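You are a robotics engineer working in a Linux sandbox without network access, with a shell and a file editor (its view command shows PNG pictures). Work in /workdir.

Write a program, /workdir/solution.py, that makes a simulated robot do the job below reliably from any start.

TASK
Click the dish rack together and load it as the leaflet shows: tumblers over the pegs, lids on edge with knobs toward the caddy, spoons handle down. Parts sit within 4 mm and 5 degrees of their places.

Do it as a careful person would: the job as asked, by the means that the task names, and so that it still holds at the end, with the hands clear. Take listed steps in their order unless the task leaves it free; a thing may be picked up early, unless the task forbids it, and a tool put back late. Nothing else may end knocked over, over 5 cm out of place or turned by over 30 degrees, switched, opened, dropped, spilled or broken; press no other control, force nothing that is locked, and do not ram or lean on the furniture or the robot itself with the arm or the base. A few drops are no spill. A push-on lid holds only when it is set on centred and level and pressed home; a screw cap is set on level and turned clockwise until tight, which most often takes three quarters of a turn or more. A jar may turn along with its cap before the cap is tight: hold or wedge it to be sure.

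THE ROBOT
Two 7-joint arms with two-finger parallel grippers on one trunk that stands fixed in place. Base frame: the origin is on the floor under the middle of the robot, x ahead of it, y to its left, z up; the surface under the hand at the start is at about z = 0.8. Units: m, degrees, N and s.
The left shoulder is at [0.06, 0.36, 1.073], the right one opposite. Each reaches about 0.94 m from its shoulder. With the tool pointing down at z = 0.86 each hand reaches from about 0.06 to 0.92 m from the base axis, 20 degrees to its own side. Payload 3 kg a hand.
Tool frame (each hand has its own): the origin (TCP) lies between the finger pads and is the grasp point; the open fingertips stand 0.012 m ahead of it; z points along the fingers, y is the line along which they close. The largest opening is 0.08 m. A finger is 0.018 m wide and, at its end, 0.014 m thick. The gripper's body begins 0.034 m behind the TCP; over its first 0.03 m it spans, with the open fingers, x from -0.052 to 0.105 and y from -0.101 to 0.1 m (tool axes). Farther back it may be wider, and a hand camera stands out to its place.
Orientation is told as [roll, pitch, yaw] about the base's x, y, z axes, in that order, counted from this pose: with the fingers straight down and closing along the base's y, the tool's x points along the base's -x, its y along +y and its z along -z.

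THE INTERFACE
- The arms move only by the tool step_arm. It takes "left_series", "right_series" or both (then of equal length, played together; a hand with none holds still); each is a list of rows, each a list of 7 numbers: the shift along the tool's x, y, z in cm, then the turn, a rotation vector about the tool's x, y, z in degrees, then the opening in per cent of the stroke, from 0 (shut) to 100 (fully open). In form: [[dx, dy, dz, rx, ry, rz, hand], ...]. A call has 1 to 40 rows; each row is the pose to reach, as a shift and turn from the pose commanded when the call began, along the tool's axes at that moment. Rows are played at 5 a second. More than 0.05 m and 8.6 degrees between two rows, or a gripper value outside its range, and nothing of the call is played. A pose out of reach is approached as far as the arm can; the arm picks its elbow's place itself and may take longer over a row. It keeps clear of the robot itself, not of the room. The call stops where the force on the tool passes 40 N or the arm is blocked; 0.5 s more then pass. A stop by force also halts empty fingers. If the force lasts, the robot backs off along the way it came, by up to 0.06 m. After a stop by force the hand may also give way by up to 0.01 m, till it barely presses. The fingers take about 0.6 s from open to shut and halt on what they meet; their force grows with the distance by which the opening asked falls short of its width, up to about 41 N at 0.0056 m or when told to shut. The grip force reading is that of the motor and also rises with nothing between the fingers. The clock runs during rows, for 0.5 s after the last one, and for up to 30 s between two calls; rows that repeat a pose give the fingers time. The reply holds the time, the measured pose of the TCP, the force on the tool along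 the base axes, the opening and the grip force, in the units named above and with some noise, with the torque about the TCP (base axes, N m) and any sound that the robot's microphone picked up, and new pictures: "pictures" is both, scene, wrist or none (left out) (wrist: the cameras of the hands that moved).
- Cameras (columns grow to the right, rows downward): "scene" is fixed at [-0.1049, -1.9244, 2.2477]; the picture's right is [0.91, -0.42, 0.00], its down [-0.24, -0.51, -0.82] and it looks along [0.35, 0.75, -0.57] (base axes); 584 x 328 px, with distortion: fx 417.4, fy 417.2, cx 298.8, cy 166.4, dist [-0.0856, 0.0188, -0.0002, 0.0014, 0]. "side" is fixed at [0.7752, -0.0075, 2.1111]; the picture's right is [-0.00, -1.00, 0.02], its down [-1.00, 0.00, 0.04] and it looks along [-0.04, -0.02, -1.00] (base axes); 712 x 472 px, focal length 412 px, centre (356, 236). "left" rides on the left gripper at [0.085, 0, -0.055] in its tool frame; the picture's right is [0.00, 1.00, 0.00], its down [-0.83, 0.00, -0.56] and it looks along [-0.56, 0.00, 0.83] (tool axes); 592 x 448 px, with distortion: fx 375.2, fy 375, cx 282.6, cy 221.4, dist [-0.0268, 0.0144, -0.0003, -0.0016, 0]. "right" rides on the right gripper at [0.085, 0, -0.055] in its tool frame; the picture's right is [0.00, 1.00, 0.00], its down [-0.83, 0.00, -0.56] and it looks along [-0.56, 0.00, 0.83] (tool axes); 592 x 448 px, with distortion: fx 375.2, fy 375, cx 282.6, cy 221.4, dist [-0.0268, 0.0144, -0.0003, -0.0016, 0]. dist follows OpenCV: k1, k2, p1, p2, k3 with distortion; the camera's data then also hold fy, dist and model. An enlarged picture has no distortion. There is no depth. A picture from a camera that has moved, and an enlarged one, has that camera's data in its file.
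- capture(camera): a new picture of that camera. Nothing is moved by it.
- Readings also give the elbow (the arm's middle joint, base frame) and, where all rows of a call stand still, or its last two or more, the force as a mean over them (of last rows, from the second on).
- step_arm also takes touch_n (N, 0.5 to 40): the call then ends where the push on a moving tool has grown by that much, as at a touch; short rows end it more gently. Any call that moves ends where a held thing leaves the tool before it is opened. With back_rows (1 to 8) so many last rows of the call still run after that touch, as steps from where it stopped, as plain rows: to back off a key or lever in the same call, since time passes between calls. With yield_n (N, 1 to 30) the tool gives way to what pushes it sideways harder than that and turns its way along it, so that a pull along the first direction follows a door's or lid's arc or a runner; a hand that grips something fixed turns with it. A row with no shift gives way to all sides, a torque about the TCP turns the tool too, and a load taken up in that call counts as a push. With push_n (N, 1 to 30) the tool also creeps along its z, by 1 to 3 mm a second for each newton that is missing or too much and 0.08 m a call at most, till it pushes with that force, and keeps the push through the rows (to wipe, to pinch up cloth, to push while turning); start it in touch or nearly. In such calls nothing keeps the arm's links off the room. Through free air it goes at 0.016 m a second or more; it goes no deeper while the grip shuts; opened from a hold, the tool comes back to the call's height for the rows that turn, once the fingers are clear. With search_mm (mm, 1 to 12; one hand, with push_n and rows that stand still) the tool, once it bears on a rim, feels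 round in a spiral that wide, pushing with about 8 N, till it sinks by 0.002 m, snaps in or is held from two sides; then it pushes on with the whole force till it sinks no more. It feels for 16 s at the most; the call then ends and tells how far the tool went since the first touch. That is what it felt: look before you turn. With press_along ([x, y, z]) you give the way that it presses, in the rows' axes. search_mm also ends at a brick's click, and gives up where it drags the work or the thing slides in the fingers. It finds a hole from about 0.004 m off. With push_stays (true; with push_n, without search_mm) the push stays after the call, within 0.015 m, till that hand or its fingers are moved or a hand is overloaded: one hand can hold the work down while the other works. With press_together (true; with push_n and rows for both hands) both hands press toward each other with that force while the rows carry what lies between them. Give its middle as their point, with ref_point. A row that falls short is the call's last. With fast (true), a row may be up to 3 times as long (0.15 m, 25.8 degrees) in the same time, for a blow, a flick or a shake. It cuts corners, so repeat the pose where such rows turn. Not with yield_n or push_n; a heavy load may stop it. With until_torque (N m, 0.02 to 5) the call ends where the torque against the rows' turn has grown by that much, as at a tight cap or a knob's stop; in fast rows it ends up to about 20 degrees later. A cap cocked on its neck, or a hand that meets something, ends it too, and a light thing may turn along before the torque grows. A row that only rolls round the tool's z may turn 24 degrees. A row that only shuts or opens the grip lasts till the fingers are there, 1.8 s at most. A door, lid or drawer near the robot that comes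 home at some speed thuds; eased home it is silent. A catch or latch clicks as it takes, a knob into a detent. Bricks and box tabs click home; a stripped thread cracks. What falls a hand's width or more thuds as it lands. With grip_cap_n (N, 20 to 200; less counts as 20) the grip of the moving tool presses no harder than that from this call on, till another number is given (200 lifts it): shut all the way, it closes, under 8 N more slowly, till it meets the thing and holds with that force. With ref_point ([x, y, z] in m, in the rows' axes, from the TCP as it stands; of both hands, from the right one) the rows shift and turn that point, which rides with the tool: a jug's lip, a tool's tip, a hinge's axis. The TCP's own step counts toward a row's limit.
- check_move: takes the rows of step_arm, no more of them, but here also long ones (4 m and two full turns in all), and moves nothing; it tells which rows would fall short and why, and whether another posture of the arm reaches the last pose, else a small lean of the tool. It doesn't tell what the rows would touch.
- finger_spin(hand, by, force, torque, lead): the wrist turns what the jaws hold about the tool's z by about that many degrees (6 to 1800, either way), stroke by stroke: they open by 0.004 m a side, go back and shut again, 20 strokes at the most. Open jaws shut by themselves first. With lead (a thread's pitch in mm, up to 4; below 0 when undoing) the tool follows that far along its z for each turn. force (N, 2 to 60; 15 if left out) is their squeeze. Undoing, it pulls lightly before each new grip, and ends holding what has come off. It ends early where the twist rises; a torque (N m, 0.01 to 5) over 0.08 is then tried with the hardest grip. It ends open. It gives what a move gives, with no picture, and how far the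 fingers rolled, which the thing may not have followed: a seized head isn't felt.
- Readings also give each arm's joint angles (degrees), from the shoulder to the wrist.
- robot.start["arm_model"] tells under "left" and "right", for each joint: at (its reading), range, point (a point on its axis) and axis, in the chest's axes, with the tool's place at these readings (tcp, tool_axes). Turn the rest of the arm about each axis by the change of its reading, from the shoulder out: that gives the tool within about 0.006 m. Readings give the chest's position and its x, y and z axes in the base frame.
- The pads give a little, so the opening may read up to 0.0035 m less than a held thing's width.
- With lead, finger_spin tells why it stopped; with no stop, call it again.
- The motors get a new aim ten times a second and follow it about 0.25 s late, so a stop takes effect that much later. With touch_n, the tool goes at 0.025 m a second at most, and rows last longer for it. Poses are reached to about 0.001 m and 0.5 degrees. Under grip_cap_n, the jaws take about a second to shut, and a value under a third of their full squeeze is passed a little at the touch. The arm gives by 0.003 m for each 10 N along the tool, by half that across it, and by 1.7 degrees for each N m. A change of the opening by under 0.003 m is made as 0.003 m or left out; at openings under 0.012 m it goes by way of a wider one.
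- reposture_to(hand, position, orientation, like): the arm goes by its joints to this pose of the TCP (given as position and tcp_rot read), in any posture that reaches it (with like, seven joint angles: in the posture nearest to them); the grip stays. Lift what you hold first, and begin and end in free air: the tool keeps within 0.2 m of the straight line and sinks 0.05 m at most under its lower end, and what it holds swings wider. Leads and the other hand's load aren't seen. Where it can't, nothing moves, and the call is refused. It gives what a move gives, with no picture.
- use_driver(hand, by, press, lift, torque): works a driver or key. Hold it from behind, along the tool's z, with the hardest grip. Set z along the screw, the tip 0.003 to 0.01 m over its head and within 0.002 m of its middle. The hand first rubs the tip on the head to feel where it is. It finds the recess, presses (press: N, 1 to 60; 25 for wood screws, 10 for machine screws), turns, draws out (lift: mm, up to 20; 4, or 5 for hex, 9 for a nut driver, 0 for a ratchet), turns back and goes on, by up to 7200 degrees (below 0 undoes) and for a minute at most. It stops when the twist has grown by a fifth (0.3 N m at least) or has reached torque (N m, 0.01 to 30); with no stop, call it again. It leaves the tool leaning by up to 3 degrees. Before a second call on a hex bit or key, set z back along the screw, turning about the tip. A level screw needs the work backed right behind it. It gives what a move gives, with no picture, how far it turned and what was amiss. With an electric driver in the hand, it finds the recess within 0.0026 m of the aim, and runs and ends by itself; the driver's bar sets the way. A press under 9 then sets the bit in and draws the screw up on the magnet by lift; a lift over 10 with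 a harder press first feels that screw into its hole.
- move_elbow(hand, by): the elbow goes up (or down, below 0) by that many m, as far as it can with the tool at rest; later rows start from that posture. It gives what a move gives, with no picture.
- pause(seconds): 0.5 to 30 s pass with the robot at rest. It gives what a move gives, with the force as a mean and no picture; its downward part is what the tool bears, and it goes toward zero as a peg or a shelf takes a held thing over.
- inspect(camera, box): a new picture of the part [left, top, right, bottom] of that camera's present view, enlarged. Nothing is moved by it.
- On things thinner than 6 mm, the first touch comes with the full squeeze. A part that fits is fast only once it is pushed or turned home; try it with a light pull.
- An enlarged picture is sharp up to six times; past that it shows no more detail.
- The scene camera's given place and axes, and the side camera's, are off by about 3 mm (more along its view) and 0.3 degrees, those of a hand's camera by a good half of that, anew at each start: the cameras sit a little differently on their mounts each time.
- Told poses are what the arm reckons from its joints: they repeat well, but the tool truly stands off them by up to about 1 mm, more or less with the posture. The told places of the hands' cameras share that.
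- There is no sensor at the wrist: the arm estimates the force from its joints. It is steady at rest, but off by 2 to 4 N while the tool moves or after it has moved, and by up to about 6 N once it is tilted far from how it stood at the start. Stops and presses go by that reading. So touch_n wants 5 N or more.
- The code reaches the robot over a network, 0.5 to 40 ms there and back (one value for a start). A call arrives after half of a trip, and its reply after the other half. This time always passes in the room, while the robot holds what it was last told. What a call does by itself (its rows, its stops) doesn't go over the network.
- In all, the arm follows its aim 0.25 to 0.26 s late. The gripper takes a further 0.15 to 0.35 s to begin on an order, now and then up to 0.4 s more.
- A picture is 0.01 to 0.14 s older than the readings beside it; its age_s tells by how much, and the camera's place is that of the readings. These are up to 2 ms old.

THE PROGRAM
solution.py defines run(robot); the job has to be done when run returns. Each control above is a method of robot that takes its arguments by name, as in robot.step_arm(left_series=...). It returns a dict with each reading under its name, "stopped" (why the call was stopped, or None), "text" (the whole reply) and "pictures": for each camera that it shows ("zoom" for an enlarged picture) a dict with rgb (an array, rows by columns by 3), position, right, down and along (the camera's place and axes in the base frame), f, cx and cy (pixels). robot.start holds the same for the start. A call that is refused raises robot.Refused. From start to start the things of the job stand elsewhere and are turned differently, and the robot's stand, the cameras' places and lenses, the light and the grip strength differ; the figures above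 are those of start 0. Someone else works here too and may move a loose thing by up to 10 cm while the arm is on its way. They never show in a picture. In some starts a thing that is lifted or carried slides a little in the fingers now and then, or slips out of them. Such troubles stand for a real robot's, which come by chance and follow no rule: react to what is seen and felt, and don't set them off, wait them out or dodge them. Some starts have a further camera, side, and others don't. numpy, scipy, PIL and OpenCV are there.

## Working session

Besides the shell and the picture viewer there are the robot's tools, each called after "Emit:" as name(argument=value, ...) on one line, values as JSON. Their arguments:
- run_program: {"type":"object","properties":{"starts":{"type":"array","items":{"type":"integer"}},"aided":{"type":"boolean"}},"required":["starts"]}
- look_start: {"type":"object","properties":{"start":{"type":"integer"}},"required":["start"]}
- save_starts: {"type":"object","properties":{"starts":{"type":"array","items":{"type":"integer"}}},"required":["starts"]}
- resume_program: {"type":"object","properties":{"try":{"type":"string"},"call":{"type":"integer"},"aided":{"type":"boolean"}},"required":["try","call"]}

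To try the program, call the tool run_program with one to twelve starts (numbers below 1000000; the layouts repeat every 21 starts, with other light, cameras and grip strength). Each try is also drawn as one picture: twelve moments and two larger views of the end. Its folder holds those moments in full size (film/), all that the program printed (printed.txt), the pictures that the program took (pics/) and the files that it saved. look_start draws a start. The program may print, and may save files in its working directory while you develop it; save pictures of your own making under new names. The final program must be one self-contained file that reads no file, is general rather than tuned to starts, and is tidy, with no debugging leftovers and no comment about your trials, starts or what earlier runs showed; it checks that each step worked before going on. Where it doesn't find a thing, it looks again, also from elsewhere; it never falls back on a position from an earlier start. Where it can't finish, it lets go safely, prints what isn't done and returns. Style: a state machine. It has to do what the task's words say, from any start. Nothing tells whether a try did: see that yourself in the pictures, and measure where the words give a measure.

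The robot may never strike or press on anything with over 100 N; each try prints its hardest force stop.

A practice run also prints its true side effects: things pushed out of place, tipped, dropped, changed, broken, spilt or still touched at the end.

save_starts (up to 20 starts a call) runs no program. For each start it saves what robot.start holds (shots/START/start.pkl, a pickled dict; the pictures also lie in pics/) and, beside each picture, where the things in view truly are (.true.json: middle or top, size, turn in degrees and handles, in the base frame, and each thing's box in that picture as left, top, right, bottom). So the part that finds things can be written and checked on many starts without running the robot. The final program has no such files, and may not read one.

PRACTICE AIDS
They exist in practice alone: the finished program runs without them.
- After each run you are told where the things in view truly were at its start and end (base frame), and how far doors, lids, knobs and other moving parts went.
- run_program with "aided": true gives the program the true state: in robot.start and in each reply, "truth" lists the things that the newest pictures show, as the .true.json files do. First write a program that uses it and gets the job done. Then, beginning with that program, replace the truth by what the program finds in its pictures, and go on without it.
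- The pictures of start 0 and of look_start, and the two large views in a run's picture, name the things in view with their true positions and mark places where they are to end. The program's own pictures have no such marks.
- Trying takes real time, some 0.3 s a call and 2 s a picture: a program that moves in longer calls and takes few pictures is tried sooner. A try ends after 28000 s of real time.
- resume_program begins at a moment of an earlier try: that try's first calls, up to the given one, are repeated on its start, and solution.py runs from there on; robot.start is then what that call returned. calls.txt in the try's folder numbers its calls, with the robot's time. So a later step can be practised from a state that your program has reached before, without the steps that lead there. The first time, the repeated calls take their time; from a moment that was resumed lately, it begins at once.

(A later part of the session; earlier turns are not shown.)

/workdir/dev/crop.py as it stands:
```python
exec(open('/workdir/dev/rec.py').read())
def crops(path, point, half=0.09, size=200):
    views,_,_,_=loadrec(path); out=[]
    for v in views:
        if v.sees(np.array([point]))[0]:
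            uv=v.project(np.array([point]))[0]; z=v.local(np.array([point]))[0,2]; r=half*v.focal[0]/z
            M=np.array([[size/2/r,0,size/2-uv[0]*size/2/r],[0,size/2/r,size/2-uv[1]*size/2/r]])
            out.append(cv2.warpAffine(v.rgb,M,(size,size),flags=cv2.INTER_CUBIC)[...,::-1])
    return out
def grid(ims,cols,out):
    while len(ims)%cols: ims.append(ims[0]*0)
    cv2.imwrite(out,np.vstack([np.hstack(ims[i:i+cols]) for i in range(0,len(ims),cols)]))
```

```bash
cd /workdir && sed -n 1,300p src/50_job.py
```

```text
# ---------------------------------------------------------------- choosing moves

DETOUR_COST, HANDOVER_COST = 1.5, 4
HANDS_APART = 0.012


@dataclass
class Move:
    """Which arm takes a thing with which grip, where it leaves it, and the other arm's move if that takes it over."""
    cost: float
    arm: Arm
    thing: Thing
    grip: Grip
    start: np.ndarray = None
    take: Visit = None
    end: np.ndarray = None
    leave: Visit = None
    onward: "Move" = None

    @property
    def last(self):
        return self.onward.last if self.onward else self


def best(options):
    return min(filter(None, options), key=lambda move: move.cost, default=None)


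def first(options):
    return next(filter(None, options), None)


def moves(arm, thing, grips, starts, ends):
    """The cheapest move of one arm to each end that it can reach."""
    found = []
    take_cost, takes = arm.visits(thing, grips, starts)
    usable = np.flatnonzero(np.isfinite(take_cost).any(1))
    if not len(usable):
        return found
    leave_cost, leaves = arm.visits(thing, [grips[g] for g in usable], ends)
    for e in np.flatnonzero(np.isfinite(leave_cost).any(0)):
        found.append(min((Move(take_cost[g, s] + leave_cost[k, e]
                               + (np.abs(takes[g, s].q_loaded - leaves[k, e].q_loaded).max() / 100) ** 2,
                               arm, thing, grips[g], starts[s], takes[g, s], ends[e], leaves[k, e])
                          for k, g in enumerate(usable) if np.isfinite(leave_cost[k, e])
                          for s in np.flatnonzero(np.isfinite(take_cost[g]))), key=lambda move: move.cost))
    return found


def cheapest(cell, thing, grips, goals, handicap=None):
    """The best move of either arm that brings the thing to one of the goals, or None."""
    starts, ends = thing.kind.alike([thing.T]), thing.kind.alike(goals)
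    found = [move for arm in cell.arms for move in moves(arm, thing, grips, starts, ends)]
    for move in found:
        move.cost += handicap(move.end) if handicap else 0
    return best(found)


def halts(arm, thing, grips, places):
    """For each grip that serves the thing at one of the places, a move that begins and ends there; cheapest first."""
    places = thing.kind.alike(places)
    costs, visits = arm.visits(thing, grips, places)
    found = [Move(costs[g, p], arm, thing, grips[g], places[p], visits[g, p], places[p], visits[g, p])
             for g, p in enumerate(costs.argmin(1)) if np.isfinite(costs[g, p])]
    return sorted(found, key=lambda move: move.cost)


def parking(cell, thing):
    """Free places on the table, the roomiest and nearest to both arms first."""
    places = np.array([pose(x, y, TABLE, rz=yaw) @ rest.T for x in np.arange(0.46, 1.0, 0.025)
                       for y in np.arange(-0.28, 0.45, 0.025) for rest in thing.kind.rests
                       for yaw in range(0, rest.yaws[-1] + 1, 30)])
    room = np.concatenate([cell.room(thing, some) for some in np.array_split(places, 60)])
    order = np.argsort(norm(places[:, :2, 3] - (0.62, 0.1), axis=1) - 10 * room)
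    return places[order[room[order] > 0.012]]


def by_way_of_table(cell, thing, goals):
    """The first of two moves that bring a thing to a goal by setting it down in between, with the cost of both."""
    kind = thing.kind
    grips = [*kind.grips, *(kind.spares if thing.fallen else ())]
    there, onward = ([found for arm in cell.arms if (found := halts(arm, thing, *end))]
                     for end in ((grips, [thing.T]), (kind.grips, goals)))
    if not (there and onward and kind.steady):
        return None

    def costs(options, places):
        total = np.vstack([found[0].arm.visits(thing, [move.grip for move in found], kind.alike(places))[0]
                           + [[move.cost] for move in found] for found in options])
        return total.reshape(len(total), len(places), -1).min((0, 2))

    places, batch = parking(cell, thing), 4000 // (len(kind.grips) * len(kind.twins))
    least, place = np.inf, None
    for k in range(0, min(len(places), 40 * batch), batch):
        if least < 5 + k / batch:
            break
        some = places[k:k + batch]
        total = costs(there, some)
        if np.isfinite(total).any():
            total[np.isfinite(total)] += costs(onward, some[np.isfinite(total)])
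        if total.min() < least:
            least, place = total.min(), some[total.argmin()]
    move = None if place is None else cheapest(cell, thing, grips, [place])
    return move and replace(move, cost=least + DETOUR_COST)


def meeting(giving, taking, twin):
    """Join a move of one arm to a move of the other in free air, where the thing counts as turned by twin."""
    rng, thing, cell = np.random.default_rng(0), giving.thing, giving.arm.cell
    tools = np.array([giving.grip.T, twin @ taking.grip.T])
    aims = [(0.3, -2 * move.arm.chain.shoulder[1], -0.6) for move in (giving, taking)]
    spots = rng.uniform((0.52, -0.25, 0.96), (0.72, 0.3, 1.26), (300, 3))
    spots = spots[cell.gaps(spots[:, None], 0.09, [thing]) > 0.03][:48]
    places = np.array([pose(*spot) for spot in spots])
    for place in places:
        aimed = Rotation.align_vectors(unit(rng.normal(aims, 0.4)), rng.normal(tools[:, :3, 2], 0.01))
        place[:3, :3] = aimed[0].as_matrix()
    places = places @ pose(*-thing.kind.solid.middle)
    total, visits = 8 * (spots[:, 2] - TABLE) + 30 * np.maximum(0.62 - spots[:, 0], 0), []
    for move, T in zip((giving, taking), tools):
        cost, found = move.arm.holds(thing, move.grip, places @ T)
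        total, visits = total + move.cost + cost, [*visits, found]
    for k in np.argsort(total)[:np.isfinite(total).sum()]:
        (links, radii), (others, sizes) = (move.arm.body(found[k].q_loaded) for move, found in zip((giving, taking), visits))
        gaps = cdist(links[0], others[0]) - radii[:, None] - sizes
        if min(gaps[len(HAND):].min(), gaps[:, len(HAND):].min()) > 0.03:
            return replace(giving, cost=total[k] + HANDOVER_COST, end=places[k], leave=visits[0][k],
                           onward=replace(taking, start=places[k] @ twin, take=visits[1][k]))
    return None


def relays(givings, takings):
    """Moves that begin as one of givings and go on, in the other hand, as one of takings."""
    def swept(grip, twin):
        centres, radii = hand_balls(np.array([twin @ grip.T @ pose(z=-back) for back in (0, 0.04)]), grip.opening)
        return centres.reshape(-1, 3), np.tile(radii, 2)

    pairs = []
    for giving, taking in itertools.product(givings, takings):
        own, radii = swept(giving.grip, pose())
        gap, turn = max(((cdist(own, swept(taking.grip, pose(rz=turn))[0]) - radii[:, None] - radii).min(), turn)
                        for turn in giving.thing.kind.twins)
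        if gap > HANDS_APART:
            pairs.append((giving.cost + taking.cost + 0.03 / gap, giving, taking, pose(rz=turn)))
    return list(filter(None, (meeting(*pair) for _, *pair in sorted(pairs, key=lambda pair: pair[0])[:20])))


def by_way_of_hand(cell, thing, goals):
    """The first of the moves that bring a thing to a goal by passing it to the other hand, and back if need be."""
    grips = [*thing.kind.grips, *thing.kind.spares]
    firsts = {arm: halts(arm, thing, grips, [thing.T])[:10] for arm in cell.arms}
    lasts = {arm: halts(arm, thing, thing.kind.grips, goals)[:3] for arm in cell.arms}
    once = best(move for arm in cell.arms for move in relays(firsts[arm], lasts[arm.other]))
    return once or best(move for arm in cell.arms if firsts[arm] for move in relays(
        firsts[arm], relays([Move(grip.cost, arm.other, thing, grip) for grip in grips], lasts[arm][:1])))


def rack_places(cell, base):
    """Where the base can stand so that the arms reach every seat, and a handicap for such a pose."""
    def handicap(T):
        return (((T[0, 3] - 0.76) / 0.02) ** 2 + ((T[1, 3] + 0.1) / 0.06) ** 2 + (wrap(heading(T), 180) / 8) ** 2
                + 4 * math.exp(-cell.room(base, T[None])[0] / 0.012))

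    places = np.array([pose(x, y, TABLE, rz=yaw) for x in np.arange(0.73, 0.805, 0.01)
                       for y in np.arange(-0.22, 0.01, 0.01) for yaw in range(-12, 13, 4)])
    places = places[cell.room(base, places) > 0.004]
    if not len(places):
        raise Trouble("there is no room for the rack")
    return sorted(places, key=handicap)[:12], handicap


# ---------------------------------------------------------------- the job

SURVEY = {
    "left": [((0.50, 0.38), 0.46, 0, 72, 0), ((0.86, 0.33), 0.50, 10, 60, 180), ((0.83, 0.08), 0.50, -25, 58, 0),
             ((0.52, 0.02), 0.44, -80, 68, 0), ((0.56, 0.20), 0.46, 0, 86, 0), ((0.68, 0.36), 0.44, 35, 66, 60)],
    "right": [((0.52, -0.62), 0.46, 0, 72, 0), ((0.80, -0.55), 0.48, -10, 60, 180), ((0.83, -0.18), 0.50, 25, 58, 0),
              ((0.52, -0.15), 0.44, 80, 68, 0), ((0.56, -0.40), 0.46, 0, 86, 0), ((0.62, -0.60), 0.44, -60, 66, 0)],
}
SEARCH_ORDER = (BASE, BASKET, SMALL_LID, LARGE_LID, SPOON, CADDY, PANEL, TUMBLER)
STANDING_SLACK = (0.004, 0.004, 0.0005, 0.3, 0.3, 3)
HELD_SLACK = (0.003, 0.0012, 0.003, 1, 5, 1)
PASSED_SLACK = (0.004, 0.003, 0.004, 3, 6, 3)
RACK_SLACK = (0.003, 0.003, 0.0012, 0.2, 0.2, 0.8)
SEATED_SLACK = (0.002, 0.002, 0.001, 2, 2, 2)
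GROPES = np.array([(0, 0, 0), (0, 0, 0), (0, 1.5, 0), (0, -1.5, 0), (1.5, 0, 0), (-1.5, 0, 0)]) / 1000
MOST_ATTEMPTS, MOST_SURVEYS, MOST_TROUBLES = 7, 16, 20


class Job:
    """The state machine: each state is a method that returns the next one, or None at the end."""

    def __init__(self, robot):
        self.cell = Cell(robot)
        self.seats = leaflet()
        self.move = self.entry = self.last_seen = None
        self.parks = self.in_doubt = False
        self.surveys = self.troubles = self.jams = 0

    def run(self):
        state = self.survey
        while state:
            try:
                state = state()
            except (Trouble, self.cell.robot.Refused) as trouble:
                print(f"{state.__name__}: {trouble}")
                self.troubles += 1
                state = self.recover if self.troubles < MOST_TROUBLES else self.finish
                if self.troubles > MOST_TROUBLES + 2:
                    break
        undone = [seat.name for seat in self.seats if not seat.thing]
        print("Not done: " + ", ".join(undone) if undone else "The rack is clicked together and loaded.")

    # -- states

    def survey(self):
        """Look over the table with both hands and find the parts whose places aren't known."""
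        cell, views = self.cell, self.tour()
        if not self.surveys:
            balance(views, cell.arms)
            calibrate(views, cell.arms)
        if self.rack:
            frame = [thing for thing in self.rack if thing.kind in (BASE, PANEL, BASKET)]
            match, = fit(views, [Guess(frame, LYING_SLACK)], cell.things, reach=0.016)
            if match.support > 0.4:
                self.shift_rack(match.move)
        doubted = [thing for kind in SEARCH_ORDER for thing in self.loose(kind) if self.in_doubt]
        self.surveys, self.in_doubt = self.surveys + 1, False
        scan = Scan(views, [thing for thing in cell.things if thing not in doubted])
        cell.things = scan.known
        scan.confirm(doubted)
        if not self.find(MAT):
            scan.find_furnishings()
        for kind in SEARCH_ORDER:
            scan.find(kind, self.missing(kind))
        for kind in SEARCH_ORDER:
            if self.missing(kind) and self.last_seen is not None:
                scan.find_fallen(kind, self.last_seen)
        panels = [panel.T for panel in self.loose(PANEL)]
        if len(panels) == 2 and not self.find(HOLDER) and apart(*panels)[0] < 0.08:
            cell.things.append(Thing(HOLDER, pose(*sum(panels)[:2, 3] / 2, TABLE, rz=heading(panels[0]))))
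        if self.seat.carrier and self.missing(self.seat.kind):
            self.search_seat(views)
        complete = self.find(MAT) and not any(self.missing(kind) for kind in SEARCH_ORDER)
        return self.choose if complete or self.surveys % 3 == 0 else self.survey

    def choose(self):
        """Plan a move that brings a thing to the next empty seat, or nearer to it."""
        cell, seat = self.cell, self.seat
        self.move, self.jams = None, 0
        if seat is None or seat.attempts >= MOST_ATTEMPTS or self.surveys > MOST_SURVEYS:
            return self.finish
        loose = self.loose(seat.kind)
        if self.in_doubt or not loose:
            return self.survey
        seat.attempts += 1
        if seat.carrier:
            base = self.rack[0].T
            self.shift_rack(pose(*base[:2, 3], TABLE, rz=heading(base)) @ inv(base))
            goals, handicap = [seat.T @ entry for entry in seat.entries], seat.handicap
        else:
            goals, handicap = rack_places(cell, loose[0])
        loose.sort(key=lambda thing: norm(thing.middle - goals[0][:3, 3]))
        for things in ([thing for thing in loose if thing.fallen], [thing for thing in loose if not thing.fallen]):
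            things = [thing for thing in things if not self.in_the_way(thing, goals[0])]
            direct = first(cheapest(cell, thing, seat.kind.grips, goals, handicap) for thing in things)
            awkward = not direct or seat.carrier and direct.cost > 6.5
            detour = first(best(way(cell, thing, goals) for way in (by_way_of_table, by_way_of_hand)[:1 + thing.fallen])
                           for thing in things[:1 if direct else None] if awkward)
            self.move = best([direct, detour])
            if self.move:
                break
        else:
            raise Trouble(f"no arm can bring a {seat.kind.name} to its seat")
        self.parks = self.move is detour
        self.entry = seat.carrier and inv(seat.T) @ self.move.last.end
        return self.approach

    def approach(self):
        """Close in on the thing, checking on the way that it is still there."""
        move, arm, thing = self.move, self.move.arm, self.move.thing
        thing.T = move.start
        arm.other.travel(arm.other.home)
        if arm.opening < 0.08:
            arm.set_jaws(0.08)
        arm.travel(move.take.q_empty)
        self.locate(STANDING_SLACK)
        arm.opening, catch = move.take.grip.opening, move.take.grip.T
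        stopped = arm.line(shifted(thing.T @ catch, 0.35 * move.take.way), pace=0.03)["stopped"]
        if not stopped:
            match = settle([arm.look()], thing, self.cell.things, STANDING_SLACK)
            if match.support < 0.25:
                raise Trouble(f"the {thing.kind.name} is no longer where it was")
            thing.T = move.start = match.move @ thing.T
            stopped = arm.line(thing.T @ catch, touch_n=10)["stopped"]
        if stopped and apart(arm.T, thing.T @ catch)[0] > 0.004:
            raise Trouble(f"the hand met something on its way to the {thing.kind.name}")
        return self.grasp
```

```bash
cd /workdir && sed -n 300,600p src/50_job.py
```

```text
        return self.grasp

    def grasp(self):
        """Shut the jaws and lift the thing."""
        move, arm, thing = self.move, self.move.arm, self.move.thing
        arm.set_jaws(0.0)
        held = inv(move.grip.T) @ move.take.grip.T @ inv(arm.T) @ thing.T
        if move.take.heave.any():
            arm.nudge(move.take.heave, pace=0.012)
        if abs(arm.width - move.grip.width) > 0.0035:
            raise Trouble(f"the jaws missed the {thing.kind.name}")
        arm.load, arm.held, arm.grip = thing, held, move.grip
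        for height, pace in ((0.01, 0.01), (thing.kind.lift - 0.01, 0.03)):
            if arm.nudge((0, 0, height), pace=pace)["stopped"]:
                raise Trouble(f"the {thing.kind.name} didn't come up")
        return self.carry

    def carry(self):
        """Take the thing to the hover over its new place."""
        self.move.arm.travel(self.move.leave.q_loaded)
        return self.hand_over if self.move.onward else self.align if self.bound_for_rack else self.set_down

    def hand_over(self):
        """Let the other hand take the thing, then open the first one and take it away."""
        move, onward, thing = self.move, self.move.onward, self.move.thing
        giver, taker, twin = move.arm, onward.arm, inv(move.end) @ onward.start
        taker.travel(onward.take.q_empty)
        taker.opening = onward.grip.opening
        for back, options in ((0.35 * thing.kind.hover, {}), (0, {"touch_n": 10})):
            self.measure([taker.look(), giver.look()], PASSED_SLACK)
            contact = thing.T @ twin @ onward.grip.T @ pose(z=-back)
            if taker.line(contact, pace=0.02, **options)["stopped"] and apart(taker.T, contact)[0] > 0.004:
                raise Trouble(f"the hand met something on its way to the {thing.kind.name}")
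        taker.set_jaws(0.0)
        if abs(taker.width - onward.grip.width) > 0.0035:
            raise Trouble(f"the jaws missed the {thing.kind.name}")
        giver.load, taker.load, taker.held, taker.grip = None, thing, inv(taker.T) @ thing.T @ twin, onward.grip
        self.move, self.parks = onward, bool(onward.onward)
        giver.set_jaws(move.grip.opening)
        giver.line(giver.T @ pose(z=-thing.kind.hover), pace=0.025)
        giver.set_jaws(0.08)
        giver.travel(giver.home)
        return self.carry

    def set_down(self):
        """Stand the thing on the table."""
        move, arm = self.move, self.move.arm
        try:
            self.measure([arm.look()])
        except Trouble:
            if not self.in_doubt:
                raise
        landing = shifted(move.end @ move.leave.grip.T, move.leave.heave) @ inv(move.grip.T) @ inv(arm.held)
        arm.line(raised(landing, 0.025), pace=0.02)
        arm.line(raised(landing, -0.004), pace=0.003, touch_n=7)
        arm.load, move.thing.T = None, move.end
        return self.release

    def align(self):
        """Bring the thing just over its seat, measuring both with the cameras of the two hands."""
        arm, load = self.move.arm, self.move.thing
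        skin = carry(load.T, load.kind.solid.skin)
        near = np.vstack([carry(thing.T, thing.kind.solid.skin) for thing in self.landmarks()])
        self.post_watcher((load.middle + carry(self.move.end, load.kind.solid.middle)) / 2,
                          near[np.argsort(cdist(near, skin).min(1))[:40]])
        for _ in range(2):
            self.measure([arm.look(), arm.other.look()])
            if not arm.fits(self.goal @ inv(arm.held)):
                raise Trouble(f"the {load.kind.name} has slid too far in the fingers")
            arm.line(raised(self.goal, load.kind.depth + 0.011) @ inv(arm.held), pace=0.02)
        return self.insert

    def insert(self):
        """Lower the thing into its seat; a panel is pressed till it clicks."""
        arm, seat = self.move.arm, self.seat
        reply = arm.line(self.goal @ inv(arm.held), touch_n=8)
        short = arm.load.T[2, 3] - self.goal[2, 3]
        if short > 0.01:
            if self.jams + 1 == len(GROPES):
                raise Trouble(f"the {seat.kind.name} doesn't go into its seat")
            self.jams += 1
            arm.nudge((0, 0, seat.kind.lift - short), pace=0.02)
            return self.align
        if seat.kind is PANEL:
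            for _ in range(16):
                if "snap" in reply["text"]:
                    break
                reply = arm.nudge((0, 0, -0.002), hold=1)
            arm.nudge((0, 0, 0.0003 * max(arm.read("force")[2], 0)))
        arm.load, self.move.thing.T = None, seat.T
        return self.release

    def release(self):
        """Let go and draw the hand back."""
        move, arm = self.move, self.move.arm
        arm.set_jaws(move.leave.grip.opening)
        if move.leave.heave.any():
            arm.nudge(-move.leave.heave, pace=0.012)
        arm.nudge(move.leave.way, pace=0.025)
        arm.set_jaws(0.08)
        return self.choose if self.in_doubt else self.check

    def check(self):
        """See where the thing has come to rest, and count the seat as filled if it is there."""
        arm, seat, thing = self.move.arm, self.seat, self.move.thing
        if self.bound_for_rack:
            self.match([arm.look(), arm.other.look()], [seat.T @ lean for lean in seat.leans],
                       STANDING_SLACK if seat.kind is TUMBLER else SEATED_SLACK)
            if seat.takes(thing):
                seat.thing = thing
        else:
            self.locate(LYING_SLACK)
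            if not self.parks:
                seat.thing, thing.T = thing, thing.T @ pose(rz=180 * (thing.T[0, 0] < 0))
        return self.choose

    def recover(self):
        """Back the hand out of what went wrong; what it still holds goes back to where it stood, or to a free place."""
        self.in_doubt = True
        if self.move:
            move, arm = self.move, self.move.arm
            self.last_seen = move.thing.middle[:2]
            if arm.load:
                if move.onward:
                    arm.other.set_jaws(move.onward.grip.opening)
                    arm.other.back_out(0.06)
                arm.back_out(arm.load.kind.lift)
                arm.other.travel(arm.other.home)
                free = parking(self.cell, move.thing)[:60] if Thing(move.thing.kind, move.start).fallen else ()
                spot = len(free) and first(halts(arm, move.thing, [move.grip], free)) or move
                self.move, self.parks = replace(move, end=spot.start, leave=spot.take, onward=None), True
                return self.carry
            arm.set_jaws(max(move.take.grip.opening, arm.opening))
            arm.back_out(0.1)
        return self.choose

    def finish(self):
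        """Lower what is still held till it rests, let go, and take both hands away."""
        for arm in sorted(self.cell.arms, key=lambda arm: arm.T[2, 3]):
            if arm.load:
                for _ in range(4):
                    if arm.nudge((0, 0, -0.15), touch_n=7)["stopped"]:
                        break
                arm.load = None
                arm.set_jaws(self.move.grip.opening)
                arm.back_out(0.1)
            arm.travel(arm.home)

    # -- helpers of the states

    @property
    def seat(self):
        """The first empty seat."""
        return next((seat for seat in self.seats if not seat.thing), None)

    @property
    def rack(self):
        return [seat.thing for seat in self.seats if seat.thing]

    @property
    def bound_for_rack(self):
        return self.seat.carrier and not self.parks

    @property
    def goal(self):
        """Where the load is to go; after a jam, a little to one side."""
        return shifted(self.seat.T @ self.entry, GROPES[self.jams])

    def find(self, kind):
        return [thing for thing in self.cell.things if thing.kind is kind]

    def loose(self, kind):
        return [thing for thing in self.find(kind) if thing not in self.rack]

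    def missing(self, kind):
        return sum(seat.kind is kind for seat in self.seats) - len(self.find(kind))

    def in_the_way(self, thing, goal):
        """Whether another loose thing lies where this one is to go."""
        there = self.cell.touching(Thing(thing.kind, goal))
        return any(other.fallen and other is not thing and other not in self.rack for other in there if other.kind.grips)

    def shift_rack(self, move):
        for thing in self.rack:
            thing.T = move @ thing.T

    def landmarks(self):
        """The things by which the seat is told."""
        further = {TUMBLER: PANEL, BASKET: PANEL, SPOON: BASKET}.get(self.seat.kind)
        return [self.seat.carrier.thing] + [thing for thing in self.rack if thing.kind is further]

    def tour(self):
        """Pictures of the whole table, taken from above all that may stand on it."""
        cell, seat, known = self.cell, self.seat, self.cell.things
        for arm in sorted(cell.arms, key=lambda arm: arm.T[2, 3]):
            arm.travel(arm.home)
        cell.things = [Thing(UNSEEN, pose(z=TABLE)), *self.rack, *([Thing(seat.kind, seat.T)] if seat.carrier else [])]
        try:
            return [view for arm in cell.arms for view in self.sweep(arm)]
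        finally:
            cell.things = known

    def sweep(self, arm):
        """One hand's pictures of its half of the table and of where a thing was lost, from new sides each time."""
        arm.set_jaws(0.08)
        swing = (0, 25, -25)[self.surveys % 3]
        closer = [] if self.last_seen is None else [(self.last_seen, 0.4, azimuth, 68, 0) for azimuth in (-50, 50)]
        for spot, distance, azimuth, elevation, roll in SURVEY[arm.side] + closer:
            q = arm.viewpoint((*spot, TABLE), [(distance + more, azimuth + swing, elevation, roll + turn,
                                                abs(turn) / 30 + 10 * more)
                                               for turn in (0, -30, 30, -60, 60) for more in (0, 0.06, 0.12)])
            if q is not None:
                arm.travel(q)
                yield arm.look()
        arm.travel(arm.home)

    def search_seat(self, views):
        """A thing that isn't on the table may have ended in the seat after all."""
        seat = self.seat
        things = [Thing(seat.kind, seat.T @ lean) for lean in seat.leans]
        matches = [fit(views, [Guess([thing], SEATED_SLACK)], self.cell.things)[0] for thing in things]
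        thing, match = max(zip(things, matches), key=lambda pair: pair[1].support)
        if match.support > 0.7 * seat.kind.proof:
            thing.T = match.move @ thing.T
            self.cell.things.append(thing)
            if seat.takes(thing):
                seat.thing = thing

    def post_watcher(self, target, points=()):
        """Send the free hand to where it sees the thing of the move, and these points, from another side."""
        arm, thing = self.move.arm, self.move.thing
        skin = carry(thing.T, thing.kind.solid.skin)
        points = np.array([*points, *skin[::max(len(skin) // 40, 1)]]) + (0, 0, 0.003)
        reach = 0.3 + norm(thing.kind.solid.high - thing.kind.solid.low) / 4
        stances = np.array([(reach + more, azimuth, elevation, 0, 6 * more) for more in (0, 0.1)
                            for azimuth in range(-120, 121, 20) for elevation in (20, 35, 50)], float)
        rays = np.array([pose(ry=90 + elevation, rz=azimuth)[:3, 2] for _, azimuth, elevation, _, _ in stances])
        own = unit(target - (arm.T @ CAMERA)[:3, 3])
        stances[:, 4] += 2 * (rays @ own) ** 2 - 10 * arm.sight(target - stances[:, :1] * rays, points)
        q = arm.other.viewpoint(target, stances)
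        if q is not None:
            arm.other.travel(q)

    def locate(self, slack):
        """Find the thing of the move anew from the hand over it and, if that leaves a doubt, from the other hand."""
        arm, thing = self.move.arm, self.move.thing
        views = [arm.look()]
        match = settle(views, thing, self.cell.things, slack)
        if match.support > 0.2 and match.weakest < 0.33:
            self.post_watcher(thing.middle)
            match = settle(views + [arm.other.look()], thing, self.cell.things, slack, views[0])
            arm.other.travel(arm.other.home)
        if match.weakest < 0.22:
            raise Trouble(f"the {thing.kind.name} is no longer where it was")
        thing.T = match.move @ thing.T

    def match(self, views, poses, slack, frame=None):
        """Fit the thing of the move, trying these poses in turn, and with it the rack if it is bound there."""
        thing, tries = self.move.thing, []
        others = [other for other in self.cell.things if other is not thing]
        rack = [Guess(self.landmarks(), RACK_SLACK)] if self.bound_for_rack else []

        def attempt(T):
            found, *marks = fit(views, [Guess([Thing(thing.kind, T)], slack, frame), *rack], others, views[0])
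            T = found.move @ T
            merit = found.support + sum(mark.support for mark in marks) / 3 - apart(poses[0], T)[1] / 100
            tries.append((-merit, len(tries), T, found.support, marks))
            return found.support > 0.8

        if not any(attempt(T) for T in poses):
            attempt(min(tries)[2])
        *_, T, support, marks = min(tries)
        if support < 0.3:
            raise Trouble(f"the {thing.kind.name} isn't seen where it should be")
        thing.T = T
        for mark in marks:
            if mark.support < 0.28:
                raise Trouble("the rack is no longer where it was")
            self.shift_rack(mark.move)

    def measure(self, views, slack=HELD_SLACK):
        """Find how the load sits in the hand, however it has slid."""
        arm = self.move.arm
        self.match(views, [arm.T @ pose(ry=slide) @ arm.held for slide in (0, -5, 5, -10, 10)], slack, arm.T)
        arm.held = inv(arm.T) @ arm.load.T


def run(robot):
    Job(robot).run()
```

```bash
cd /workdir && cat dev/wrap.py dev/drop.py dev/e25.py dev/sub.py dev/sim.py dev/all9.sh
```

```text
# ================= development wrapper (not part of the final program)
import os as _os, pickle as _pickle, time as _time, zlib as _zlib, traceback as _tb
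RESUME = THINGS = EXP = None
_os.makedirs('rec', exist_ok=True)
_log = open('log.txt', 'w')
def LOG(*a): _log.write(' '.join(str(x) for x in a) + '\n'); _log.flush()
def R1(v, k=1000): return '[' + ' '.join('%.1f' % (x * k) for x in v) + ']'
KINDS = {k.name: k for k in list(globals().values()) if isinstance(k, Kind)}
KINDS['mat with the leaflet behind it'] = MAT
class Spy:
    def __init__(s, robot): s._r = robot; s.start = robot.start; s.Refused = robot.Refused; s.n = 0; s.truth = []; s.t = 0
    def __getattr__(s, name):
        def f(**kw):
            try: l = getattr(s._r, name)(**kw)
            except s.Refused as e:
                LOG('  REFUSED', name, str(e)[:300]); raise
            s.n += 1; s.t = l.get('time_s', s.t)
            if 'truth' in l and l.get('pictures'): s.truth = l['truth']
            h = kw.get('hand') or ('left' if 'left_series' in kw else 'right' if 'right_series' in kw else None)
            if h:
                extra = [x[:200] for x in l['text'].split('\n') if not x.startswith(('left_', 'right_', 'chest', 'time_s', 'pictures', 'left joints', 'right joints', 'stops so far', 'truth'))]
                LOG(f"  #{s.n} t={l['time_s']} {h[0]} {name[:4]} p={l[h+'_position']} r={l[h+'_tcp_rot']} F={l[h+'_force']} w={l[h+'_grip_width']}", *extra)
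                if any('heard' in x and 'snap' not in x for x in extra): print(f'  #{s.n}', *[x[:40] for x in extra])
            return l
        return f
_look = Arm.look
def look(self):
    v = _look(self); v.n = self.cell.robot.n; v.truth = self.cell.robot.truth; v.tool = self.T; return v
Arm.look = look
def pack(v):
    d = dict(v.__dict__); d['arm'] = v.arm.side; d['tone'] = v.arm.table_tone; d['mount'] = v.arm.mount
    d['robot_depth'] = _zlib.compress(v.robot_depth.astype(np.float16).tobytes()); d['rgb'] = cv2.imencode('.png', v.rgb)[1]; return d
_fit, _seen, TAG = fit, set(), ['']
def fit(views, guesses, others=(), exact=None, **kw):
    out = _fit(views, guesses, others, exact, **kw)
    if TAG[0] != 'survey':
        if views[0].n not in _seen:
            _seen.add(views[0].n)
            _pickle.dump(dict(views=[pack(v) for v in views], guesses=[([(t.kind.name, t.T) for t in g.things], g.slack, g.frame) for g in guesses],
                              others=[(t.kind.name, t.T) for t in others if all(t not in g.things for g in guesses)], exact=exact is not None),
                         open(f'rec/{views[0].n:04d}_{TAG[0]}_{guesses[0].things[0].kind.name.split()[-1]}.pkl', 'wb'))
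        txt = []
        for g, m in zip(guesses, out):
            d = untwist(inv(g.frame) @ m.move @ g.frame); txt.append(f'{g.things[0].kind.name} {R1(d[:3])} {R1(d[3:], 57.3)} s={m.support:.2f} n={int(100*m.weakest)}')
        LOG(f'    fit@{views[0].n}', TAG[0], ' | '.join(txt))
    return out
_Scan = Scan
class Scan(_Scan):
    def __init__(s, views, *a, **k):
        _pickle.dump(dict(views=[pack(v) for v in views], guesses=[], others=[(t.kind.name, t.T) for t in a[0]], exact=False), open(f'rec/{views[0].n:04d}_survey.pkl', 'wb'))
        _Scan.__init__(s, views, *a, **k)
class DevJob(Job):
    def note(s, *a): print(*a); LOG(*a)
    def save(s):
        c = s.cell
        _pickle.dump(dict(things=[(t.kind.name, t.T) for t in c.things], seats=[c.things.index(x.thing) if x.thing else None for x in s.seats],
                          arms=[(a.mount, a.table_tone, a.opening) for a in c.arms], start={k: v for k, v in s.start0.items() if k != 'pictures'}),
                     open(f'rec/state{c.robot.n:04d}.pkl', 'wb'))
for _name in [n for n, f in vars(Job).items() if callable(f) and n in 'survey choose approach grasp carry hand_over set_down align insert release check recover put_aside inspect finish'.split()]:
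    def _wrap(name):
        def state(s):
            TAG[0] = name; LOG('STATE', name, s.seat.name if s.seat else '')
            if name == 'choose': s.save()
            t = _time.time()
            seat = s.seat
            try: nxt = getattr(Job, name)(s)
            except Trouble as e: LOG('TROUBLE', e); print(f'#{s.cell.robot.n}', s.seat.name if s.seat else '', end=' '); raise
            if name == 'survey': s.note('survey', s.surveys, 'missing', [k.name for k in SEARCH_ORDER if sum(t.kind is k for t in s.cell.things) < sum(x.kind is k for x in s.seats)]); LOG(*[f'{t.kind.name}{R1(t.middle)}{heading(t.T):.0f}' for t in s.cell.things])
            if name == 'choose' and s.move and nxt == s.approach:
                m = s.move; s.head = f"#{s.cell.robot.n} {s.seat.name}{' HAND' if m.onward else ' PARK' if s.parks else ''} {m.arm.side[0]}{[g is m.grip for g in [*m.thing.kind.grips, *m.thing.kind.spares]].index(True)}/{m.cost:.0f}{' scoop%.0f' % apart(m.take.grip.T, m.grip.T)[1] if m.take.heave.any() else ''}"; (s.note if m.thing.fallen else LOG)(s.head, R1(m.thing.middle), R1(m.end[:3, 3]))
            if name == 'check':
                th = s.move.thing
                if seat.carrier and not s.parks:
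                    d = carry(inv(seat.carrier.thing.T), th.middle) - carry(seat.offset, th.kind.solid.middle)
                    (LOG if seat.thing else s.note)(s.head, R1(d), '%.1f' % seat.miss(th)[1], '' if seat.thing else 'REJECTED')
                else: LOG(s.head, R1(th.middle[:2]), '%.0f' % heading(th.T))
            if name == 'insert' and nxt == s.align: s.note(f'#{s.cell.robot.n} jam', seat.name)
            return nxt
        state.__name__ = name
        return state
    setattr(DevJob, _name, _wrap(_name))
def run(robot):
    spy = Spy(robot); t0 = _time.time(); cv2.setNumThreads(1)
    try:
        import ctypes
            for name in ('openblas_set_num_threads', 'openblas_set_num_threads64_', 'scipy_openblas_set_num_threads', 'scipy_openblas_set_num_threads64_'):
                if hasattr(ctypes.CDLL(lib), name): getattr(ctypes.CDLL(lib), name)(1); LOG('one thread', lib, _os.environ.get('OMP_NUM_THREADS'))
    except Exception as e: LOG('threads', e)
    if RESUME:
        d = _pickle.load(open(RESUME, 'rb')); spy.start = d['start']; spy.n = int(RESUME[-8:-4])
    job = DevJob(spy); job.start0 = spy.start
    if RESUME:
        c = job.cell; c.reading = robot.start; c.things = [Thing(KINDS[k], T) for k, T in d['things']]
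        for x, k in zip(job.seats, d['seats']): x.thing = None if k is None else c.things[k]
        if not job.find(STAND): c.things.append(Thing(STAND, job.find(MAT)[0].T @ pose(0.29, 0.34)))
        for a, v in zip(c.arms, d['arms']): a.mount, a.table_tone, a.opening = v
        job.surveys = 1; first = job.survey
        def once(): del job.survey; return job.choose
        job.survey = once
    if THINGS:
        rack = [(x, x.thing) for x in job.seats if x.thing]; hold = job.find(HOLDER)
        c.things = [Thing(KINDS[k], T) for k, T in _pickle.load(open(THINGS, 'rb'))]
        for x, old in rack: x.thing = min(job.find(old.kind), key=lambda t: norm(t.middle - old.middle))
    (EXP or DevJob.run)(job)
    print('calls', spy.n, 'sim', spy.t, 'real %.0f' % (_time.time() - t0))

# ---- practice only: let go of things in mid carry
DROPS = lambda rng: []      # seat names
STOP_AFTER = STOP_SEAT = None           # end the run after so many surveys
_carry, _survey, _choose = DevJob.carry, DevJob.survey, DevJob.choose
def carry_(s):
    if not hasattr(s, 'rng'):
        s.rng = np.random.default_rng(int(abs(s.start0['left_position'][0] * 1e4 + s.start0['right_position'][1] * 1e7)) + SEED)
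        s.drops = list(DROPS(s.rng))
    if s.seat.name in s.drops and not s.in_doubt:
        s.drops.remove(s.seat.name)
        arm = s.move.arm; route = arm.route(s.move.leave.q_loaded, [])
        legs = np.array([norm(b - a) ** 0.5 for a, b in zip([arm.q] + route, route)])
        at = s.rng.uniform(0.05, 0.85) * legs.sum(); k = int(np.searchsorted(np.cumsum(legs), at)); share = 1 - (np.cumsum(legs)[k] - at) / legs[k]
        for q in route[:k]:
            T = arm.chain.forward(q)[0][0]; s.cell.call('reposture_to', hand=arm.side, position=T[:3, 3].tolist(), orientation=roll_pitch_yaw(T), like=q.tolist())
        n = max(int(np.abs(route[k] - arm.q).max() / 8), 6); u = (1 - np.cos(np.pi * np.arange(1, n + 1) / n)) / 2
        Ts = arm.chain.forward(arm.q + u[:, None] * (route[k] - arm.q))[0]; T0 = arm.chain.forward(arm.q)[0][0]; rows = []
        for T, x in zip(Ts, u):
            d = untwist(inv(T0) @ T); rows.append([*(100 * d[:3]), *np.degrees(d[3:]), 0 if x < share else min(100, 1250 * (s.move.grip.width + 0.008))])
        rows = np.array(rows + rows[-1:] * 3).tolist()
        s.note('DROP', s.seat.name, f'leg {k + 1}/{len(route)} share {share:.2f}', R1(Ts[np.searchsorted(u, share)][:3, 3]))
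        s.cell.call('step_arm', **{arm.side + '_series': rows}, fast=True, pictures='none')
        arm.nudge((0, 0, 0.05)); arm.load = None
        raise Trouble('dropped on purpose')
    return _carry(s)
carry_.__name__ = 'carry'; DevJob.carry = carry_
def choose_(s):
    if STOP_AFTER and s.surveys >= STOP_AFTER or s.seat and s.seat.name == STOP_SEAT: s.save(); return None
    return _choose(s)
choose_.__name__ = 'choose'; DevJob.choose = choose_
def survey_(s):
    nxt = _survey(s)
    return s.choose if STOP_AFTER and s.surveys >= STOP_AFTER else nxt
survey_.__name__ = 'survey'; DevJob.survey = survey_
SEED = 0
SKIP = lambda job: ()
DevJob.seat = property(lambda s: next((x for x in s.seats if not x.thing and not (s.surveys and x.name in SKIP(s))), None))
DROPS = lambda rng: [('end panel 1', 'end panel 2')[rng.integers(2)]]
STOP_AFTER = 5; STOP_SEAT = 'tumbler 1'
def sub(path, a, b):
    s=open(path).read(); assert s.count(a)==1, (path,s.count(a),a); open(path,'w').write(s.replace(a,b))
def between(path, a, b, new):
    s=open(path).read(); i=s.index(a); j=s.index(b,i); open(path,'w').write(s[:i]+new+s[j:])
H,S,P,V,K,A,J=['/workdir/src/'+x for x in ('00_head.py','10_shapes.py','15_parts.py','20_vision.py','30_kin.py','40_arm.py','50_job.py')]
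# kinematic dry run of the whole job on a surveyed layout
exec(open('dev/fake.py').read())
kinds={k.name:k for k in list(globals().values()) if isinstance(k,Kind)}
class Kin:
    class Refused(Exception): pass
    def __init__(s,start): s.start=start; s.l=dict(start); s.job=None; s.calls=0; s.travel=0
    def arm(s,h): return [a for a in s.job.cell.arms if a.side==h][0]
    def put(s,h,q):
        T=s.arm(h).chain.forward(q)[0][0]; s.l=dict(s.l); s.l.update({h+'_position':T[:3,3],h+'_tcp_rot':roll_pitch_yaw(T),h+'_joint angles':q,'stopped':None,'text':'snap'}); s.calls+=1; return s.l
    def reposture_to(s,hand,position,orientation,like): s.travel+=1; a=s.arm(hand); s.top=max(getattr(s,'top',0),a.chain.forward(np.linspace(a.q,like,10))[0][:,2,3].max()); return s.put(hand,np.array(like))
    def step_arm(s,**kw):
        h='left' if 'left_series' in kw else 'right'; a=s.arm(h); T0=a.T; q=a.q[None]
        for r in kw[h+'_series']:
            q,c=a.chain.solve((T0@twist(np.r_[np.array(r[:3])/100,np.radians(r[3:6])]))[None],q,8)
            if not np.isfinite(c[0]): print('   IK short',h)
        s.put(h,q[0]); s.l[h+'_grip_width']=r[6]/1250 if r[6] else s.job.move.grip.width; return s.l
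def fit(views,guesses,*a,**k): return [Match(np.eye(4),1.0,1.0) for g in guesses]
Arm.look=lambda s:None
class Dry(Job):
    def survey(s):
        if s.surveys: return s.finish
        s.surveys=1
        for a in s.cell.arms: s.cell.reading=s.cell.robot.put(a.side,a.home)
        return s.choose
    def carry(s):
        r=s.cell.robot; r.top=0; n=r.travel; x=Job.carry(s); s.log.append('h%d:%d'%(r.top*100-80,r.travel-n)) if len(sys.argv)<3 else 0; return x
    def approach(s):
        m=s.move; s.log.append(f"{s.seat.name[:3]}{'P' if s.parks else ''}:{m.arm.side[0]}{m.thing.kind.grips.index(m.grip) if 0 else [g is m.grip for g in m.thing.kind.grips].index(True)}/{m.cost:.0f}"+(f'@{m.end[0,3]:.2f},{m.end[1,3]:.2f},{heading(m.end):.0f}' if s.parks or not s.seat.carrier else ''))
        return Job.approach(s)
    def finish(s):
        if s.seat:
            k=s.seat.kind; th=[t for t in s.cell.things if t.kind is k and t not in s.rack][0]
            for a in s.cell.arms if len(sys.argv)<3 else ():
                print('   why',s.seat.name,a.side,a.visits(th,k.grips,k.alike([th.T]))[0].min(1).round(0),a.visits(th,k.grips,k.alike([s.seat.T@s.seat.entries[0]]))[0].min(1).round(0) if s.seat.carrier else '')
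            pickle.dump([(t.kind.name,t.T) for t in s.cell.things],open(f'/tmp/stuck{n}.pkl','wb'))
    def post_watcher(s,*a):
        o=s.move.arm.other; q=o.q; Job.post_watcher(s,*a)
        if np.allclose(q,o.q): s.log.append('NOWATCH')
import builtins
def print(*a,**k):
    if not str(a[0]).startswith('The rack'): builtins.print(*[str(x)[:60] for x in a],**k)
for n in map(int,sys.argv[1:]):
    d=pickle.load(open(f'sv/{n}.pkl','rb')); r=Kin(d['start']); j=r.job=Dry(r); j.log=[]; t=time.time()
    j.cell.things=th=[Thing(kinds[k],T) for k,T in pickle.load(open(f'sv/found{n}.pkl','rb'))]
    p=[x for x in th if x.kind is PANEL]; th.append(Thing(HOLDER,pose(*(p[0].middle+p[1].middle)[:2]/2,TABLE,rz=heading(p[0].T))))
    j.run(); print(n,'%.0fs'%(time.time()-t),r.calls,r.travel,*[x for x in j.log if len(sys.argv)<3 or '@' in x or '/' not in x or float(x.split('/')[1])>(7 if 'spo' in x else 4)],flush=True)
export OMP_NUM_THREADS=1 OPENBLAS_NUM_THREADS=1; python $1 0 1 2 3 4 5 6 7 8 9 10 > /tmp/a.txt 2>&1 & python $1 11 12 13 14 15 16 17 18 19 20 > /tmp/b.txt 2>&1; wait; cat /tmp/a.txt /tmp/b.txt
```

```bash
cd /workdir && cp -r src src_v7 && cat dev/tumb.py dev/svw.py && for s in 3 5; do echo == $s; cat runs/036_start$s/printed.txt | head -40; done; grep -h -A1 REFUSED runs/036_*/log.txt | head -40
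```

```text
exec(open('/workdir/dev/crop.py').read())
import re
def need(kind): return sum(s.kind is kind for s in leaflet())
def rescan(run_,k,spot=None):
    path=sorted(glob.glob(f'runs/{run_}/rec/*survey*'))[int(k)]; n=int(path[-15:-11])
    views,_,known,_=loadrec(path); t=time.time(); scan=Scan(views,known)
    if not any(x.kind is MAT for x in known): scan.find_furnishings()
    st=[p for p in sorted(glob.glob(f'runs/{run_}/rec/state*')) if int(p[-8:-4])<=n][-1]; d=pickle.load(open(st,'rb'))
    old=[Thing(KINDS[k_],T) for i,(k_,T) in enumerate(d['things']) if i not in d['seats'] and KINDS[k_] in SEARCH_ORDER]
    if spot is None:
        log=open(f'runs/{run_}/log.txt').read(); i=log.rindex('left the tool',0,log.index(f'  #{n-1} ')) if 'left the tool' in log else log.index('STATE recover')
        spot=np.array(eval(re.findall(r'p=(\[.*?\])',log[:i])[-1])[:2])
    scan.confirm(old); t1=time.time(); lost=[k_.name for k_ in SEARCH_ORDER if need(k_)>sum(x.kind is k_ for x in scan.known)]
    for kind in SEARCH_ORDER: scan.find(kind,need(kind)-sum(x.kind is kind for x in scan.known))
    t2=time.time(); out=[]
    for kind in SEARCH_ORDER:
        if need(kind)>sum(x.kind is kind for x in scan.known):
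            n0=len(scan.known); scan.find_fallen(kind,spot)
            if len(scan.known)==n0: out.append(kind.name+' NOT FOUND'); continue
            th=scan.known[-1]; out.append(f"{kind.name} {R1(th.middle)} z{R1(th.T[:3,2],1)} n{R1(th.T[:3,1],1)} low {th.foot[2]*1000-800:.0f} s={fit(views,[Guess([th],ASLANT_SLACK)],scan.known)[0].support:.2f}")
    print(run_,'%.0f %.0f %.0f'%(t1-t,t2-t1,time.time()-t2),lost,*out,flush=True)
    pickle.dump([(t.kind.name,t.T) for t in scan.known],open(f'sv/fall_{run_}_{k}.pkl','wb'))
    return views,scan
if __name__=='__main__' and sys.argv[0].endswith('tumb.py'):
  for a in sys.argv[1:]: rescan(*a.split(':'))
# svw.py RUN:k[:x,y] ... crops of survey k with the things of the state after it drawn in
exec(open('/workdir/dev/crop.py').read())
def svcrop(a,half=0.2,size=400,n=2):
    r,k,*xy=a.split(':'); path=sorted(glob.glob(f'runs/{r}/rec/*survey*'))[int(k)]; m=int(path[-15:-11]); views=loadrec(path)[0]
    d=pickle.load(open([p for p in sorted(glob.glob(f'runs/{r}/rec/state*')) if int(p[-8:-4])>m][0],'rb'))
    things=[Thing(KINDS[k_],T) for k_,T in d['things']]; loose=[t for i,t in enumerate(things) if i not in d['seats'] and t.kind.grips]
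    fl=[t for t in loose if t.fallen]; print(a,[(t.kind.name,R1(t.middle),R1(t.T[:3,1],1),R1(t.T[:3,2],1)) for t in fl])
    p=np.array([*map(float,xy[0].split(',')),0.83]) if xy else fl[0].middle if fl else np.array([0.7,0.1,0.83]); out=[]
    for v in sorted(views,key=lambda v:norm(v.project(np.array([p]))[0]-v.centre))[:n]:
        uv=v.project(np.array([p]))[0]; rr=half*v.focal[0]/v.local(np.array([p]))[0,2]; s=size/2/rr
        im=cv2.warpAffine(v.rgb,np.array([[s,0,size/2-uv[0]*s],[0,s,size/2-uv[1]*s]]),(size,size),flags=cv2.INTER_CUBIC)[...,::-1].copy()
        for t in loose:
            for pieces,_ in t.kind.marks[:1]:
                for u in v.project(carry(t.T,outline(v,pieces,t.T,[])[0])): cv2.circle(im,tuple(int(x) for x in np.clip((u-uv)*s+size/2,-9,9999)),1,(0,0,255) if t.fallen else (0,255,0),-1)
        cv2.putText(im,a[9:],(4,20),0,0.7,(0,255,255),2); out.append(im)
    return out
if __name__=='__main__' and sys.argv[0].endswith('svw.py'): grid(sum((svcrop(a) for a in sys.argv[1:]),[]),4,'v/c.png')
== 3
survey 1 missing []
DROP end panel 1 leg 2/2 share 0.48 [659.5 118.9 1026.6]
carry: the panel has left the hand
survey 2 missing []
#101 end panel 1 l10/8 scoop65 [701.9 105.4 826.2] [761.0 68.1 829.0]
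#115 end panel 1 align: the panel isn't seen where it should be
survey 3 missing []
#184 jam end panel 1
#193 jam end panel 1
#202 jam end panel 1
#211 jam end panel 1
#220 jam end panel 1
#228 end panel 1 insert: the panel doesn't go into its seat
survey 4 missing ['panel']
survey 5 missing []
Not done: end panel 1, end panel 2, tumbler 1, tumbler 2, tumbler 3, tumbler 4, tumbler 5, tumbler 6, basket, lid 1, lid 2, lid 3, lid 4, caddy, spoon 1, spoon 2, spoon 3, spoon 4, spoon 5
calls 318 sim 524.0 real 958
== 5
survey 1 missing []
DROP end panel 1 leg 1/1 share 0.49 [693.3 171.8 1002.4]
carry: the panel has left the hand
survey 2 missing []
#100 end panel 1 HAND l32/13 scoop65 [705.8 157.3 832.3] [675.7 41.1 985.0]
#115 end panel 1 hand_over: the panel isn't seen where it should be
survey 3 missing []
#195 end panel 2 choose: no arm can bring a panel to its seat
survey 4 missing []
#233 end panel 2 choose: no arm can bring a panel to its seat
survey 5 missing []
Not done: end panel 2, tumbler 1, tumbler 2, tumbler 3, tumbler 4, tumbler 5, tumbler 6, basket, lid 1, lid 2, lid 3, lid 4, caddy, spoon 1, spoon 2, spoon 3, spoon 4, spoon 5
calls 271 sim 467.2 real 823
  REFUSED reposture_to it found no way there; nothing moved
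  #162 t=292.2 r repo p=[0.6821, 0.0312, 1.0742] r=[64.4, 51.4, -36.7] F=[-1.8, 0.6, 0.1] w=0.0101
  REFUSED reposture_to it found no way there; nothing moved
  #163 t=293.4 r repo p=[0.7049, 0.0422, 1.023] r=[64.3, 51.4, -36.7] F=[-1.7, 0.6, 0.2] w=0.0101
  REFUSED reposture_to it found no way there; nothing moved
  #164 t=294.4 r repo p=[0.7164, 0.0484, 0.9975] r=[64.4, 51.4, -36.7] F=[-0.7, 1.3, 1.9] w=0.0101
  REFUSED reposture_to it found no way there; nothing moved
  #165 t=296.0 r repo p=[0.6025, 0.0342, 0.991] r=[42.2, 28.3, -31.4] F=[0.9, 0.9, -0.9] w=0.0101
  REFUSED reposture_to it found no way there; nothing moved
  REFUSED reposture_to it found no way there; nothing moved
TROUBLE the right arm refuses every way
--
  REFUSED reposture_to it found no way there; nothing moved
  #147 t=259.0 r repo p=[0.3477, -0.7071, 1.2327] r=[-18.7, 11.4, -19.5] F=[1.6, -1.0, 1.0] w=0.0799
```

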